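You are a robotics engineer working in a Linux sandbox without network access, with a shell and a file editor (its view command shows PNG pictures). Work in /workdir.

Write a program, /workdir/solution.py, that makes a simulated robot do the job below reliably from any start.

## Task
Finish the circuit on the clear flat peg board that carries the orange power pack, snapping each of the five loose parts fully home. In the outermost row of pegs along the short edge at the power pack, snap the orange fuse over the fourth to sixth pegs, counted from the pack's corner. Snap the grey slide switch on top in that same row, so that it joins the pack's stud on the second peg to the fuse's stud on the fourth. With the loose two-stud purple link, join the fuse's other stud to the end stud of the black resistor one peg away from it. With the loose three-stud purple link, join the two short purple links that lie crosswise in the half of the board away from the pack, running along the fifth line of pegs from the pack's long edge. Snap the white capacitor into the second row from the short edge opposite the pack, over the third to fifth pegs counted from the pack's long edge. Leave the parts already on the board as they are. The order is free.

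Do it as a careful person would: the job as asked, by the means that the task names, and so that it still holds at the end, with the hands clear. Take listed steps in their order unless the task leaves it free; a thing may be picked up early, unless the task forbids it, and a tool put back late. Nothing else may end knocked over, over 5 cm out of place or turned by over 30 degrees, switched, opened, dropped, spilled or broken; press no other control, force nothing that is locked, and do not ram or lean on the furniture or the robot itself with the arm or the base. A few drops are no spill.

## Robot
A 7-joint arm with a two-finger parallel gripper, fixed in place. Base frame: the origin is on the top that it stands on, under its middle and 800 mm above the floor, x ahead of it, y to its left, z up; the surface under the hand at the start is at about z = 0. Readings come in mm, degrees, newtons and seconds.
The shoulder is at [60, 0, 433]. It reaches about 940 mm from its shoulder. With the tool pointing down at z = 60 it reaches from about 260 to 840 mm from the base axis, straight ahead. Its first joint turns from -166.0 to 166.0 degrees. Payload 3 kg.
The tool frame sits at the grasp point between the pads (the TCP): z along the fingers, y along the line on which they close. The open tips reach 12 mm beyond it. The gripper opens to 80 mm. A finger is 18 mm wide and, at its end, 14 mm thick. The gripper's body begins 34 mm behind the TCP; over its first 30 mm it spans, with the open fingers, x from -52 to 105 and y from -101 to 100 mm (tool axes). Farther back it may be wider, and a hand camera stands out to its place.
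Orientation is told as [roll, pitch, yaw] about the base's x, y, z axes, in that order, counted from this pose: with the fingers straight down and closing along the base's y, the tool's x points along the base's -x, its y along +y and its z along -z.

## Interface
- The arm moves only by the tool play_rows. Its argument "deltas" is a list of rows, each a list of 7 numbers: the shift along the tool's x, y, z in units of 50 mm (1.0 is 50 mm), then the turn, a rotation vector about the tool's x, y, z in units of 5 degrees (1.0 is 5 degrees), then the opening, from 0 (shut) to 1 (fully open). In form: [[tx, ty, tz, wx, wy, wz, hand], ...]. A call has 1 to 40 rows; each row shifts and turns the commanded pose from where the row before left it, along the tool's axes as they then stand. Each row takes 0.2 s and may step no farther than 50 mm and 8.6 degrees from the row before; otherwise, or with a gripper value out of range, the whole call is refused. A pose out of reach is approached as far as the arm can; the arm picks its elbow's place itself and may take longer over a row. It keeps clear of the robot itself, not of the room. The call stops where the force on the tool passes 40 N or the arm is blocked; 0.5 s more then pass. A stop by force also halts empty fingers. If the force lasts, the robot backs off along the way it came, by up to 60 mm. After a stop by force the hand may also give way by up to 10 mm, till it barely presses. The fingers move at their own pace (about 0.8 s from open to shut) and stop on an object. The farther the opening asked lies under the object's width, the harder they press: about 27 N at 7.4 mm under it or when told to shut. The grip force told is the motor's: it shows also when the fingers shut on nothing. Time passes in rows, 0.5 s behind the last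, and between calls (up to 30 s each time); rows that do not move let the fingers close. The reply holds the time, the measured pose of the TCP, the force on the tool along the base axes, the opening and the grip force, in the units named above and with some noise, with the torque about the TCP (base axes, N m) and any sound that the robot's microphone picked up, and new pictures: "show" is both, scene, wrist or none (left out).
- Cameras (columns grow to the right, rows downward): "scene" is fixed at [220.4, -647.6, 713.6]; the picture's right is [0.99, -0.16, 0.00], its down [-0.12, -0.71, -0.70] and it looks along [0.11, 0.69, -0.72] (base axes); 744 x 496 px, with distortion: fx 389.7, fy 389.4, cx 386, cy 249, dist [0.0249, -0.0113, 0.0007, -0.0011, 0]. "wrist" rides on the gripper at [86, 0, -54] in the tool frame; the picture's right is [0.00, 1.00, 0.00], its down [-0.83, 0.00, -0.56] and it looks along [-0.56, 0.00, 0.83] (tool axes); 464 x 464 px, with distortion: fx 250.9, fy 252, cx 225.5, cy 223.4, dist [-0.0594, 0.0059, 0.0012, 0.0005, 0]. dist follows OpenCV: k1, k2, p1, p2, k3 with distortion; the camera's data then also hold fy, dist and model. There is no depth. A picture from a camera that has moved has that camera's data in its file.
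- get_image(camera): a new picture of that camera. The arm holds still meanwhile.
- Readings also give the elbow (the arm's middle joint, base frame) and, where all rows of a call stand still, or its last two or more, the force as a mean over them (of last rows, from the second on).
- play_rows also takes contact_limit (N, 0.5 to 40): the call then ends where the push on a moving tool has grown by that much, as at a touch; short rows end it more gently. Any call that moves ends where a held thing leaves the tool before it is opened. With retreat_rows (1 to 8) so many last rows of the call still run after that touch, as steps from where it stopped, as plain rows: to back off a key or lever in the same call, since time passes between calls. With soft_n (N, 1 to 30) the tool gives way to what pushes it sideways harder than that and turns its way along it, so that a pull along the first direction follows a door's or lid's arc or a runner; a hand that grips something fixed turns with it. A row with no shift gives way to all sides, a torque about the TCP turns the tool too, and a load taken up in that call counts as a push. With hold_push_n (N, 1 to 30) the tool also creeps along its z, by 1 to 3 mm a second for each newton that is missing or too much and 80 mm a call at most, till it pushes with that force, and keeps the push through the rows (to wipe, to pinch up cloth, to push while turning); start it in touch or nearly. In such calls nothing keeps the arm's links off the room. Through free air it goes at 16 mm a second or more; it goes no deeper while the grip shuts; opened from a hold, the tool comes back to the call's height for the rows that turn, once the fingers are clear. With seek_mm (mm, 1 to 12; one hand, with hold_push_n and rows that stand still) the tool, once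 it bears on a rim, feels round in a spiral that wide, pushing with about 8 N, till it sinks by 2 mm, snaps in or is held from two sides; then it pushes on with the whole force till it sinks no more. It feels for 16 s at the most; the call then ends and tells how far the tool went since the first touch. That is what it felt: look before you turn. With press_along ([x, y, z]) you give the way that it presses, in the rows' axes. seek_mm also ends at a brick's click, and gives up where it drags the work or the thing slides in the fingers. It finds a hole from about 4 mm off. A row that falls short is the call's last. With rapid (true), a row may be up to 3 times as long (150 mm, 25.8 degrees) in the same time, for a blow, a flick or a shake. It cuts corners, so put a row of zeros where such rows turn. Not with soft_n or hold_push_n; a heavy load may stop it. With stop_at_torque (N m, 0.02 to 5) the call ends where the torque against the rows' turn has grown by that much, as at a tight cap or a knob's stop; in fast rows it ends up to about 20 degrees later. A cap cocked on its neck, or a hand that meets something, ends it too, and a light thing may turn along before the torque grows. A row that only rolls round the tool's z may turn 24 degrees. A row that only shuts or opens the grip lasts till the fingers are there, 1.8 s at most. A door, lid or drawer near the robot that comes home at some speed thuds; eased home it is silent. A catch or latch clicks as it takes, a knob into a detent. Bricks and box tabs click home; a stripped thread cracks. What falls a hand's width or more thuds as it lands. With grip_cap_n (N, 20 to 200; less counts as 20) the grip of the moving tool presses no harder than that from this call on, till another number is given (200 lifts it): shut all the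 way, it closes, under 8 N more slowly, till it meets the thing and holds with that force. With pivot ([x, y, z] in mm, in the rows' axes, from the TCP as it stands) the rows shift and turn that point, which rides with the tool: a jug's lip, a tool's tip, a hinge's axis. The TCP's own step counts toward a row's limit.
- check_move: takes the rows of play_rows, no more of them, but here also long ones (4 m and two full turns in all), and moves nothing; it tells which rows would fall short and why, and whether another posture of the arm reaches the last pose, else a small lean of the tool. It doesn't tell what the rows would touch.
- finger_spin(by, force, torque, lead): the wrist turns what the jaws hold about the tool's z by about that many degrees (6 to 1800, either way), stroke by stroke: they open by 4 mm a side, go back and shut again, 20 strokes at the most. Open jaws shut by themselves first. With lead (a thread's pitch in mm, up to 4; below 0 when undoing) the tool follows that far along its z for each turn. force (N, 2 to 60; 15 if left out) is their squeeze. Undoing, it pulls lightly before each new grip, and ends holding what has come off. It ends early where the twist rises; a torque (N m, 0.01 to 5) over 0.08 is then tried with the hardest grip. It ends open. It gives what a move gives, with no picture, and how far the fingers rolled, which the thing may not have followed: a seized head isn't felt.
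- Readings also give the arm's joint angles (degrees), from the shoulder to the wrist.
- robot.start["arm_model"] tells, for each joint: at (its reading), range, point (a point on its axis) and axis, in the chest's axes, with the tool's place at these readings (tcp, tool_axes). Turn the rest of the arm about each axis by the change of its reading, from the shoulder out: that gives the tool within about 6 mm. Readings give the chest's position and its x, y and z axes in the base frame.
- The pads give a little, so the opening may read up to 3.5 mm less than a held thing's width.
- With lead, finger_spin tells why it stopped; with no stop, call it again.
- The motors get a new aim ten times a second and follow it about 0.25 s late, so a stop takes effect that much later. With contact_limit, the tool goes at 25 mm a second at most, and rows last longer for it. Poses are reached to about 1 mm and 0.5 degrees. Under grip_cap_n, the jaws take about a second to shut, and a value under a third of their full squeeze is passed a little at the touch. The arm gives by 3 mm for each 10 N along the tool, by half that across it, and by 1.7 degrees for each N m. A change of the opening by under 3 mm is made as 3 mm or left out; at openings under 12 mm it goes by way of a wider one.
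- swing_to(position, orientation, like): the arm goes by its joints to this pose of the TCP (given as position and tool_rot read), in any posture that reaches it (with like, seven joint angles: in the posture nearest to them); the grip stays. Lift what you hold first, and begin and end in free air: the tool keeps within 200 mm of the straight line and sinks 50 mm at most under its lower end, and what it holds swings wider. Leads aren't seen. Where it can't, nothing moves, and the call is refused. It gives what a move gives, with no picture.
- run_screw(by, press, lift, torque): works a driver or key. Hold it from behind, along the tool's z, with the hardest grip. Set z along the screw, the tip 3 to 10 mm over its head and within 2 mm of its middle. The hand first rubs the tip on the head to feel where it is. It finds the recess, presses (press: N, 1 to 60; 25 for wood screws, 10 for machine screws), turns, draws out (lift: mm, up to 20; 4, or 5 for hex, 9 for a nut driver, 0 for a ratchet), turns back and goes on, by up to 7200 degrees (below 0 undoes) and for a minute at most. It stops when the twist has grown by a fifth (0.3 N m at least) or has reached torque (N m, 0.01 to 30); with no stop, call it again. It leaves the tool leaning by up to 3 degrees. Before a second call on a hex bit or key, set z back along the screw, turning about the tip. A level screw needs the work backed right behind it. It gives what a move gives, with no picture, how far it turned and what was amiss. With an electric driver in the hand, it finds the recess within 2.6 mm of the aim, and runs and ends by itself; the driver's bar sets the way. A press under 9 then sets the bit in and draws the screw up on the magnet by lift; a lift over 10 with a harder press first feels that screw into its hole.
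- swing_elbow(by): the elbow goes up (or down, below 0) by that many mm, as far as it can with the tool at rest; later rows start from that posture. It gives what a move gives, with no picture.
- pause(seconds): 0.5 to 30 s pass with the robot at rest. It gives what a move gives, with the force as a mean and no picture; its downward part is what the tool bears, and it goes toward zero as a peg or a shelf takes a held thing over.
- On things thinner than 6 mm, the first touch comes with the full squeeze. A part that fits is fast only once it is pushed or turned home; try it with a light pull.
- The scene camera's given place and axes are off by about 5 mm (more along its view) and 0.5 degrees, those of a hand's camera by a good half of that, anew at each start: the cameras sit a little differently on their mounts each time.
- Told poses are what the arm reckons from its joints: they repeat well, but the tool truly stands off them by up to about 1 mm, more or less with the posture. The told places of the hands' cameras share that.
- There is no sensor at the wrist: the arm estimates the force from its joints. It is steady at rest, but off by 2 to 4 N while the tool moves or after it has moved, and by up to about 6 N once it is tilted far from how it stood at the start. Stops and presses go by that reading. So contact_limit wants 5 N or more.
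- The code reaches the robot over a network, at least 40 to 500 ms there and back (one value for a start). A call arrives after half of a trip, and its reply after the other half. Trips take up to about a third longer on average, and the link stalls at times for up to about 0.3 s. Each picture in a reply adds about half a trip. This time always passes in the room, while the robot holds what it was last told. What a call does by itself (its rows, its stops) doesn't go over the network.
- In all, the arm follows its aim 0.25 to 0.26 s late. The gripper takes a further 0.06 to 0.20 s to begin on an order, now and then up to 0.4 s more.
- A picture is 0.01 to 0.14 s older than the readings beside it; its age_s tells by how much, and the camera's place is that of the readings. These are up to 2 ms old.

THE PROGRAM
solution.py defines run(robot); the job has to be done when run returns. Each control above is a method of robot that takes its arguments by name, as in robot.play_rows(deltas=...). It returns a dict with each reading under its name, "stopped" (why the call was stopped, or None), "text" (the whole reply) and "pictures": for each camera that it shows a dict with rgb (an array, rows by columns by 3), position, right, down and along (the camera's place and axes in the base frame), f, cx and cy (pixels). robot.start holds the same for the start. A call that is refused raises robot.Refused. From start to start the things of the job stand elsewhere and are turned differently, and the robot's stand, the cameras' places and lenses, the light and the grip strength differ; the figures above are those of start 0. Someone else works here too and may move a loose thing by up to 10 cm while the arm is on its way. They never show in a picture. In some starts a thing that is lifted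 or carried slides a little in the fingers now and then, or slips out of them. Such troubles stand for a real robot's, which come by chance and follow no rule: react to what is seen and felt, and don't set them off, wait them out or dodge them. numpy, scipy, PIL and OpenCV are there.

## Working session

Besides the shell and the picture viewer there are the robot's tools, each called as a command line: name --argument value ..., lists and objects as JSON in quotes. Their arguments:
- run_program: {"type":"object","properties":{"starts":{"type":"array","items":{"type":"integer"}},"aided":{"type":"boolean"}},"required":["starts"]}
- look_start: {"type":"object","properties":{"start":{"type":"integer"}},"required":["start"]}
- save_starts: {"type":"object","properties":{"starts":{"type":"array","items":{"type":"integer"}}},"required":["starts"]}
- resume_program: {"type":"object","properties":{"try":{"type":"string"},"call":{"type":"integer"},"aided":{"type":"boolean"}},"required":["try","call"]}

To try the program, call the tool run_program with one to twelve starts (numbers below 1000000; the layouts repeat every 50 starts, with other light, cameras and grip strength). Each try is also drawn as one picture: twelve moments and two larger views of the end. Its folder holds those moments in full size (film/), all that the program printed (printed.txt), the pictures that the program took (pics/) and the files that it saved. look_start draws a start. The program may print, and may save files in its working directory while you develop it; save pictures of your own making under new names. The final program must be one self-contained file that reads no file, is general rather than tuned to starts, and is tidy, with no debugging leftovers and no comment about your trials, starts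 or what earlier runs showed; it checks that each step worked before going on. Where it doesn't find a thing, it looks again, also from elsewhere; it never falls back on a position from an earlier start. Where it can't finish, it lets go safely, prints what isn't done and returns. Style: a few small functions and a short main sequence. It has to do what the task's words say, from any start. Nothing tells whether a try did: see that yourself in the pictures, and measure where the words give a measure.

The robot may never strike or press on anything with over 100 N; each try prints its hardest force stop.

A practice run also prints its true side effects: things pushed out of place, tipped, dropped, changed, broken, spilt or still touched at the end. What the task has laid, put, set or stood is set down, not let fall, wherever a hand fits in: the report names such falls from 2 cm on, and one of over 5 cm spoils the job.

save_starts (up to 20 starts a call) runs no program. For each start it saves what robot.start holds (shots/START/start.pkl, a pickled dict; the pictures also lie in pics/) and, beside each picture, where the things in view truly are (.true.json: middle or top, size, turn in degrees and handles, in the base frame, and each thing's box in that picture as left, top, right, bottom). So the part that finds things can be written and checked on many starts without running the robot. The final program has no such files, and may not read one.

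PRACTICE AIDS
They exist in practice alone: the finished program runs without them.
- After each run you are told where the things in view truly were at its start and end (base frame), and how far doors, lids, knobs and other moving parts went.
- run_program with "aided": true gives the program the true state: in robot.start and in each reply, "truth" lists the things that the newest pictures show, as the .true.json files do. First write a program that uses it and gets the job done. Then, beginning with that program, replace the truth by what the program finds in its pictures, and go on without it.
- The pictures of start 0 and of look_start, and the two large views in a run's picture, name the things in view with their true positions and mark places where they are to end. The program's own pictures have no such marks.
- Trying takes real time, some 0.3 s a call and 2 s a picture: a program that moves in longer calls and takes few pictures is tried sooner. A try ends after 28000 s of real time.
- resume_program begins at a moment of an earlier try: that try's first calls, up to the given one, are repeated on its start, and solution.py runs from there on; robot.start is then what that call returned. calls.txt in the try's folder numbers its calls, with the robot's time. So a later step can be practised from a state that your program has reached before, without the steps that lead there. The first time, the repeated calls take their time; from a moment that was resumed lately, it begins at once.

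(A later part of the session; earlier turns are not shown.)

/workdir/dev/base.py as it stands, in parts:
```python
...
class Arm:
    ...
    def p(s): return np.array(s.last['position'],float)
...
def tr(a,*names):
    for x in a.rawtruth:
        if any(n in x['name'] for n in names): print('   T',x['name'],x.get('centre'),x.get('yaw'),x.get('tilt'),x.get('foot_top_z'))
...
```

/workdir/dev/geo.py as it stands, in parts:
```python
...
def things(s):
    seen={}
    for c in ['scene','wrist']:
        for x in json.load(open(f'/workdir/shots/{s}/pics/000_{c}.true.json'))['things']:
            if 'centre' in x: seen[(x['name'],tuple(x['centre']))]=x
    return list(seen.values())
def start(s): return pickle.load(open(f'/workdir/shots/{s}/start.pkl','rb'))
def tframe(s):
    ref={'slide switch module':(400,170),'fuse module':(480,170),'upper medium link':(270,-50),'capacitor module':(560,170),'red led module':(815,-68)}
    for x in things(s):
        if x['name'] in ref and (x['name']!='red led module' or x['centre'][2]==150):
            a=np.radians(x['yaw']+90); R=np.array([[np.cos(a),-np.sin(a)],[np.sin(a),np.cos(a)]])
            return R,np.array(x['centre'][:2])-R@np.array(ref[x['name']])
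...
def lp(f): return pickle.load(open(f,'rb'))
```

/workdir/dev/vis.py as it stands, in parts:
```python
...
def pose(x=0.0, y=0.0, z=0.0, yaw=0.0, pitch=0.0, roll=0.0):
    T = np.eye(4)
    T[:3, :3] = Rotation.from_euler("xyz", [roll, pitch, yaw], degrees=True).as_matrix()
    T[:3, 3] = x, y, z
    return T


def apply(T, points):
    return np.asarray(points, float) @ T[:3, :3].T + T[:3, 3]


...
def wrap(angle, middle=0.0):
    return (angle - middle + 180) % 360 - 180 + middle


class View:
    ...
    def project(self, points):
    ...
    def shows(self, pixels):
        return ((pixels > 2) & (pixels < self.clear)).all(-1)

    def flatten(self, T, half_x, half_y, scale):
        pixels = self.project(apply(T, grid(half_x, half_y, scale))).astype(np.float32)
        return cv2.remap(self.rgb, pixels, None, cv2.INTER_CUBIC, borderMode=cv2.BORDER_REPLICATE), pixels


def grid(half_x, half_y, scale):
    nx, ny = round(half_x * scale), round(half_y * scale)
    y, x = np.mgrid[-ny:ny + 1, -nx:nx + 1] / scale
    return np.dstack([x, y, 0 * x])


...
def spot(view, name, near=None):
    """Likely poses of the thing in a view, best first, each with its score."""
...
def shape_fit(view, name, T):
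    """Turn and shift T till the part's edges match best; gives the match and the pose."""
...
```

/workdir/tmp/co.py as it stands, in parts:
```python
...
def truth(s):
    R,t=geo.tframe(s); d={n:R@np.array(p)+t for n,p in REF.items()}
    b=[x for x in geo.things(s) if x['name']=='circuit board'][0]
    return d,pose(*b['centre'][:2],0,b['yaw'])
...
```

View /workdir/start0/pics/000_scene.png

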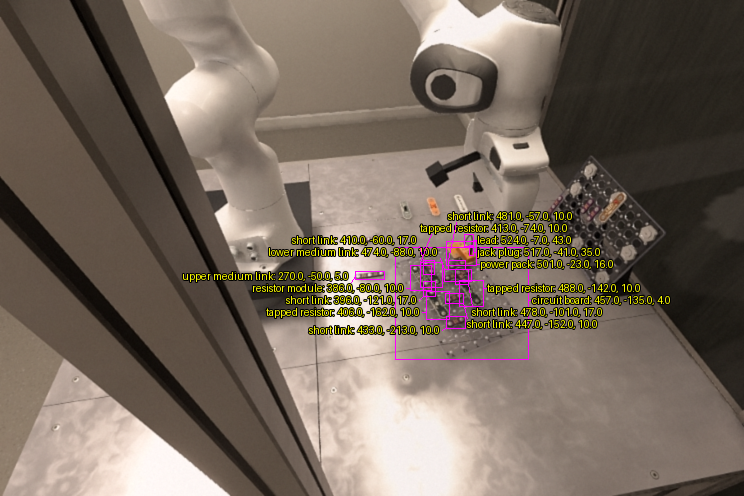

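View /workdir/start0/pics/000_wrist.png

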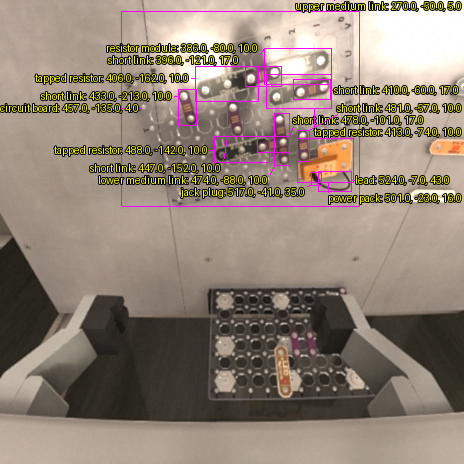

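```bash
cd /workdir; cat > tmp/lay2.py <<'E'
import sys; sys.path.insert(0,'dev')
import numpy as np, geo
from vis import *
TG={'fuse':(4,-126),'sw':(-28,-126),'l2':(56,-116),'l3':(28,42),'cap':(0,98)}
REF={'l3':(270,-50),'l2':(270,70),'sw':(400,170),'fuse':(480,170),'cap':(560,170)}
for s in range(20):
    R,t=geo.tframe(s); b=[x for x in geo.things(s) if x['name']=='circuit board'][0]
    B=pose(*b['centre'][:2],0,b['yaw']); a=np.degrees(np.arctan2(R[1,0],R[0,0]))
    sh=R.T@(np.array([60,0])-t); bc=R.T@(np.array(b['centre'][:2])-t); p=geo.start(s)['position']
    print(s,'shoulderT',sh.round(),'rot',round(a),'boardT',bc.round(),round(wrap(b['yaw']-a)),'z',b['centre'][2],'start',(R.T@(np.array(p[:2])-t)).round(),p[2],'tg',[int(np.hypot(*(apply(B,[*v,0])[:2]-[60,0]))) for v in TG.values()],'parts',[int(np.hypot(*(R@v+t-[60,0]))) for v in REF.values()])
E
python3 tmp/lay2.py; cat dev/sheet.py; python3 dev/sheet.py tmp/a.png 5 0.42 shots/{0..19}/pics/000_scene.png
```

```text
0 shoulderT [60.  0.] rot 0 boardT [ 457. -135.] -166 z 4.0 start [ 464. -168.] 296.3 tg [362, 393, 316, 421, 479] parts [215, 221, 380, 453, 528]
1 shoulderT [ -0. 290.] rot 90 boardT [ 516. -108.] 85 z 4.0 start [ 238. -116.] 288.2 tg [758, 774, 727, 601, 571] parts [434, 348, 417, 494, 572]
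2 shoulderT [  60. -100.] rot 0 boardT [ 608. -116.] -109 z 4.0 start [313. 349.] 199.8 tg [428, 440, 421, 581, 642] parts [215, 270, 434, 499, 568]
3 shoulderT [-208.  258.] rot 45 boardT [479. -44.] -173 z 4.0 start [235. 301.] 290.6 tg [690, 720, 647, 749, 804] parts [568, 513, 614, 693, 773]
4 shoulderT [-50. 240.] rot 90 boardT [ 606. -244.] 99 z 4.0 start [324. 323.] 266.4 tg [905, 926, 865, 765, 749] parts [431, 362, 455, 534, 614]
5 shoulderT [-150.  240.] rot 90 boardT [ 451. -237.] 23 z 4.0 start [173. 392.] 289.0 tg [881, 868, 895, 745, 682] parts [510, 453, 554, 633, 713]
6 shoulderT [-200.  290.] rot 90 boardT [ 367. -235.] 84 z 4.0 start [  46. -139.] 198.1 tg [874, 891, 839, 722, 696] parts [580, 518, 611, 690, 769]
7 shoulderT [  60. -150.] rot 0 boardT [ 352. -227.] 65 z 4.0 start [232. 285.] 270.3 tg [427, 423, 427, 267, 206] parts [232, 304, 466, 528, 593]
8 shoulderT [-100.  290.] rot 90 boardT [ 457. -242.] 99 z 4.0 start [226. 431.] 276.4 tg [849, 872, 805, 722, 715] parts [502, 430, 514, 592, 670]
9 shoulderT [60.  0.] rot 0 boardT [ 474. -287.] -51 z 4.0 start [508.  43.] 227.4 tg [487, 455, 540, 543, 539] parts [215, 221, 380, 453, 528]
10 shoulderT [43. -7.] rot -45 boardT [ 541. -258.] -167 z 4.0 start [405. 115.] 276.8 tg [482, 511, 443, 564, 624] parts [231, 239, 398, 471, 546]
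11 shoulderT [-150.  240.] rot 90 boardT [ 448. -262.] -180 z 4.0 start [176. -89.] 222.3 tg [703, 730, 665, 787, 847] parts [510, 453, 554, 633, 713]
12 shoulderT [ 60. -50.] rot 0 boardT [583.  -9.] 91 z 4.0 start [507. -86.] 229.6 tg [650, 649, 645, 485, 426] parts [210, 241, 404, 474, 546]
13 shoulderT [-50. 240.] rot 90 boardT [ 510. -179.] -57 z 4.0 start [ 150. -192.] 209.4 tg [670, 638, 723, 740, 738] parts [431, 362, 455, 534, 614]
14 shoulderT [-208.  258.] rot 45 boardT [ 408. -239.] -148 z 4.0 start [239. 197.] 223.8 tg [672, 685, 663, 823, 884] parts [568, 513, 614, 693, 773]
15 shoulderT [43. -7.] rot -45 boardT [ 517. -243.] 155 z 4.0 start [393. 234.] 269.3 tg [537, 568, 484, 504, 541] parts [231, 239, 398, 471, 546]
16 shoulderT [  60. -250.] rot 0 boardT [619. -47.] -164 z 4.0 start [ 509. -141.] 254.5 tg [612, 643, 559, 565, 596] parts [290, 382, 540, 593, 652]
17 shoulderT [ 60. -50.] rot 0 boardT [ 502. -105.] -99 z 4.0 start [ 535. -216.] 243.4 tg [319, 322, 331, 487, 543] parts [210, 241, 404, 474, 546]
18 shoulderT [-158.  307.] rot 45 boardT [ 464. -114.] 173 z 4.0 start [  74. -139.] 197.5 tg [699, 729, 653, 747, 800] parts [557, 489, 574, 652, 730]
19 shoulderT [ 60. -50.] rot 0 boardT [ 522. -138.] -8 z 4.0 start [386. 244.] 277.2 tg [496, 466, 543, 498, 475] parts [210, 241, 404, 474, 546]
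import sys,pickle,cv2,numpy as np
def load(f):
    if f.endswith('.pkl'): return pickle.load(open(f,'rb'))['pic']['rgb'][:,:,::-1]
    return cv2.imread(f)
def sheet(out,files,cols=2,scale=1.7):
    ims=[cv2.resize(load(f),None,fx=scale,fy=scale,interpolation=cv2.INTER_CUBIC) for f in files]
    while len(ims)%cols: ims.append(np.zeros_like(ims[0]))
    cv2.imwrite(out,np.vstack([np.hstack(ims[i:i+cols]) for i in range(0,len(ims),cols)]))
if __name__=='__main__':
    sheet(sys.argv[1],sys.argv[4:],int(sys.argv[2]),float(sys.argv[3]))
```

View /workdir/tmp/a.png

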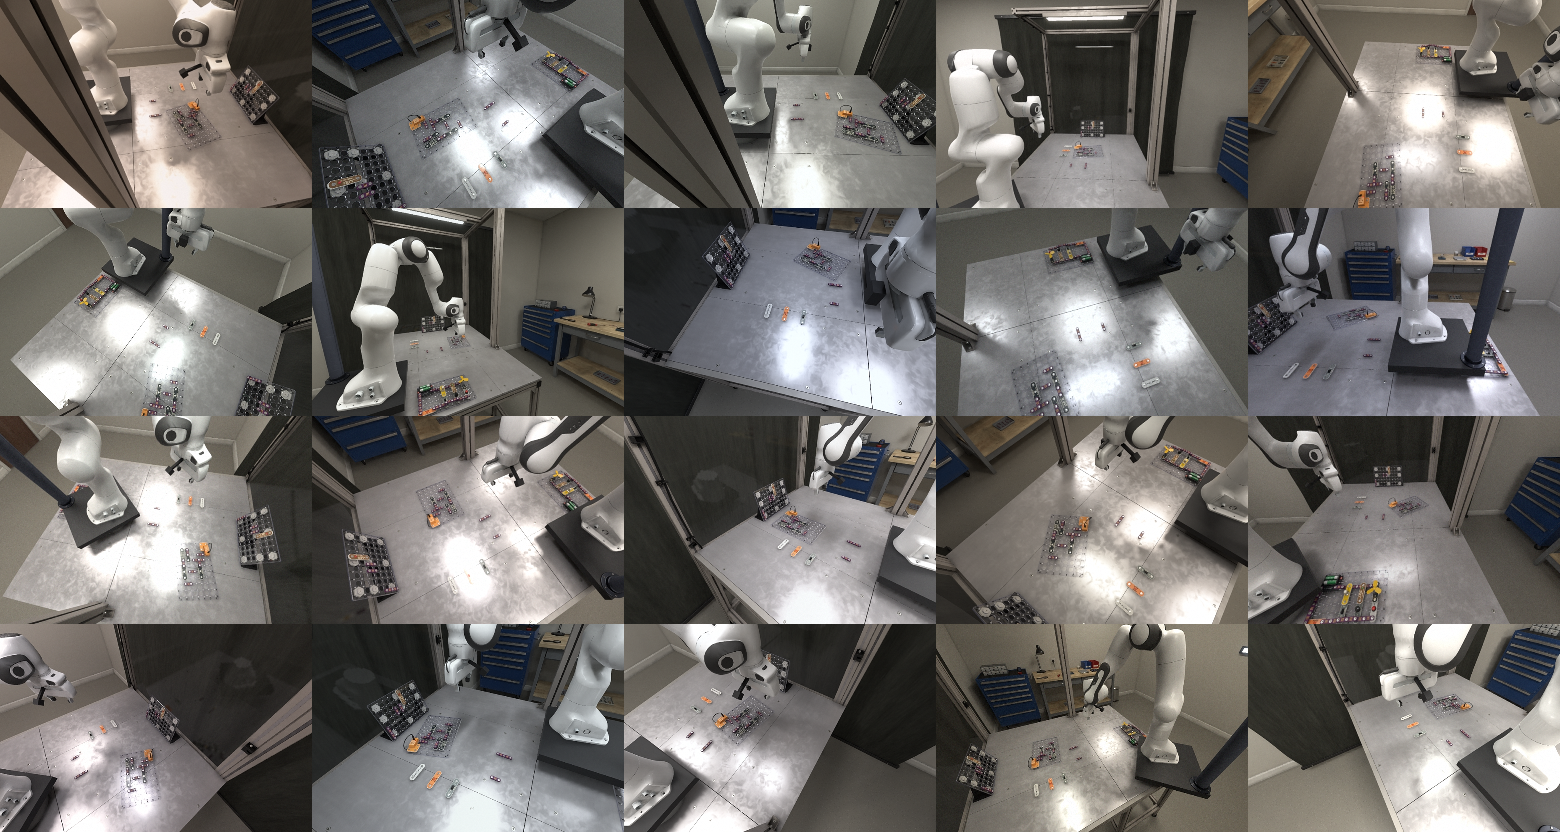

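```bash
cd /workdir; cat > tmp/fm.py <<'E'
import sys,glob; sys.path.insert(0,'dev')
from vis import *
import geo
ims=[]
for s in (2,3,7,9,13,15):
    fs=[f for f in sorted(glob.glob(f'runs/006_start{s}/v*.pkl')) if any(k in f for k in ('high','mid','around'))]
    V=[View(geo.lp(f)['pic']) for f in fs]
    R,t=geo.tframe(s)
    T=pose(400,0,0)
    votes=np.zeros((201,201)); n=np.zeros((201,201)); G=[]
    for v in V:
        flat,px=v.flatten(T,1000,1000,0.1)
        ok=v.shows(px)&(apply(np.linalg.inv(v.camera),apply(T,grid(1000,1000,.1)))[...,2]>10)
        g=cv2.medianBlur(flat.mean(-1).clip(0,255).astype(np.uint8),5)
        G.append((g,ok))
    lev=np.median(np.concatenate([g[ok] for g,ok in G]))
    print(s,lev,[int(np.median(g[ok])) for g,ok in G],[int(np.percentile(g[ok],3)) for g,ok in G])
    for g,ok in G: votes+=np.where(g>0.55*lev,1,-1)*ok; n+=ok
    im=np.zeros((201,201,3),np.uint8); im[votes>0]=(200,200,200); im[(votes<=0)&(n>0)]=(0,0,160)
    im=cv2.resize(im,None,fx=2.5,fy=2.5,interpolation=0)
    f=lambda p:tuple(int(x) for x in (np.array(p)-[400,0]+1005)/4)
    for a,b in (((770,-200),(770,90)),((870,-600),(870,600))): cv2.line(im,f(R@a+t),f(R@b+t),(0,255,0))
    cv2.circle(im,f((60,0)),5,(255,0,0),-1)
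    b=[x for x in geo.things(s) if x['name']=='circuit board'][0]; B=pose(*b['centre'][:2],0,b['yaw'])
    cv2.polylines(im,[np.array([f(p[:2]) for p in apply(B,[[97,139,0],[97,-139,0],[-97,-139,0],[-97,139,0]])])],True,(255,0,0))
    ims.append(im)
cv2.imwrite('tmp/a.png',np.vstack([np.hstack(ims[:3]),np.hstack(ims[3:])]))
E
python3 tmp/fm.py
cat > tmp/lk.py <<'E'
import sys,glob,pickle,time; sys.path.insert(0,'dev'); sys.path.insert(0,'tmp')
from vis import *
import geo
from co import truth
cv2.setNumThreads(1)
def ev(job):
    s,tag,pic=job; v=View(pic); tr,B=truth(s); out=[]
    for n in ('three-stud link','two-stud link'):
        uv=v.project(np.array([*tr[n],5]))
        if not(0<uv[0]<464 and 0<uv[1]<290): continue
        sc={}
        for m in ('three-stud link','two-stud link'):
            h=[h for h in spot(v,m,tr[n]) if np.linalg.norm(h[1][:2,3]-tr[n])<35][:1]
            sc[m]=(h[0][0],shape_fit(v,m,h[0][1])[0]) if h else (0,0)
        out.append((n,s,tag,uv.round(),sc))
    return out
if __name__=='__main__':
    from multiprocessing import Pool
    jobs=[]
    for s in (2,3,7,9,13,15):
        for f in sorted(glob.glob(f'runs/006_start{s}/v*.pkl')):
            if any(k in f for k in ('around','high','part150','mid')): jobs.append((s,f.split('_')[-1][:-4],geo.lp(f)['pic']))
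    jobs+=[(s,'w',geo.start(s)['pictures']['wrist']) for s in range(20)]
    R=sum(Pool(2).map(ev,jobs),[])
    L=[]
    for n,s,tag,uv,sc in R:
        o=[m for m in sc if m!=n][0]
        L.append((round(sum(sc[n])-sum(sc[o]),2),n,s,tag,uv,np.round(sc[n],2),np.round(sc[o],2)))
    L.sort(key=lambda l:l[0]); print(len(L))
    for l in L[:22]: print(*l)
E
python3 tmp/lk.py
```

```text
2 110.0 [115, 88, 115, 122, 107, 75, 91, 88, 107] [19, 67, 53, 85, 56, 31, 47, 37, 68]
3 111.0 [132, 105, 93, 129, 110, 104, 102, 102] [81, 60, 19, 70, 85, 69, 58, 60]
7 148.0 [155, 131, 146, 151, 159, 148, 122, 129, 160] [29, 88, 43, 109, 95, 71, 66, 67, 84]
9 109.0 [110, 97, 104, 133, 113, 109, 94, 90, 106] [34, 36, 24, 90, 56, 64, 61, 51, 65]
13 133.0 [130, 125, 157, 145, 125, 101, 108, 105, 119] [63, 72, 68, 99, 79, 67, 71, 69, 78]
15 114.0 [106, 110, 129, 138, 101, 95, 85, 83, 115] [66, 71, 67, 89, 54, 66, 57, 60, 81]
59
-0.33 three-stud link 3 high [119.  10.] [0.55 0.48] [0.71 0.64]
-0.33 three-stud link 7 around [304. 283.] [0.42 0.36] [0.6 0.5]
-0.27 three-stud link 7 mid [383. 284.] [0.31 0.39] [0.43 0.55]
0.0 three-stud link 18 w [393. 220.] [0.74 0.74] [0.75 0.73]
0.02 three-stud link 2 part150 [101. 115.] [0.68 0.72] [0.66 0.72]
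0.05 three-stud link 3 part150 [226. 204.] [0.74 0.76] [0.72 0.72]
0.05 three-stud link 3 w [112. 279.] [0.63 0.57] [0.59 0.57]
0.05 three-stud link 14 w [127. 275.] [0.61 0.63] [0.6  0.58]
0.06 three-stud link 2 around [ 17. 227.] [0.64 0.52] [0.58 0.51]
0.07 three-stud link 15 part150 [152. 175.] [0.76 0.7 ] [0.7  0.69]
0.08 three-stud link 9 around [ 66. 180.] [0.63 0.69] [0.58 0.65]
0.08 three-stud link 9 around [423.  78.] [0.81 0.76] [0.75 0.74]
0.08 three-stud link 15 around [ 76. 230.] [0.65 0.6 ] [0.59 0.58]
0.09 three-stud link 3 part150 [116. 242.] [0.7  0.69] [0.66 0.64]
0.09 three-stud link 7 high [354. 124.] [0.65 0.77] [0.61 0.72]
0.1 three-stud link 15 around [310. 270.] [0.43 0.56] [0.39 0.49]
0.11 three-stud link 7 around [ 54. 227.] [0.71 0.63] [0.63 0.6 ]
0.11 three-stud link 7 part150 [111. 101.] [0.75 0.82] [0.7  0.75]
0.13 three-stud link 13 around [363.  67.] [0.79 0.81] [0.71 0.77]
0.13 three-stud link 13 around [116. 184.] [0.71 0.71] [0.62 0.67]
0.14 three-stud link 11 w [318. 112.] [0.75 0.83] [0.68 0.77]
0.15 three-stud link 13 part150 [224. 204.] [0.82 0.79] [0.72 0.74]
```

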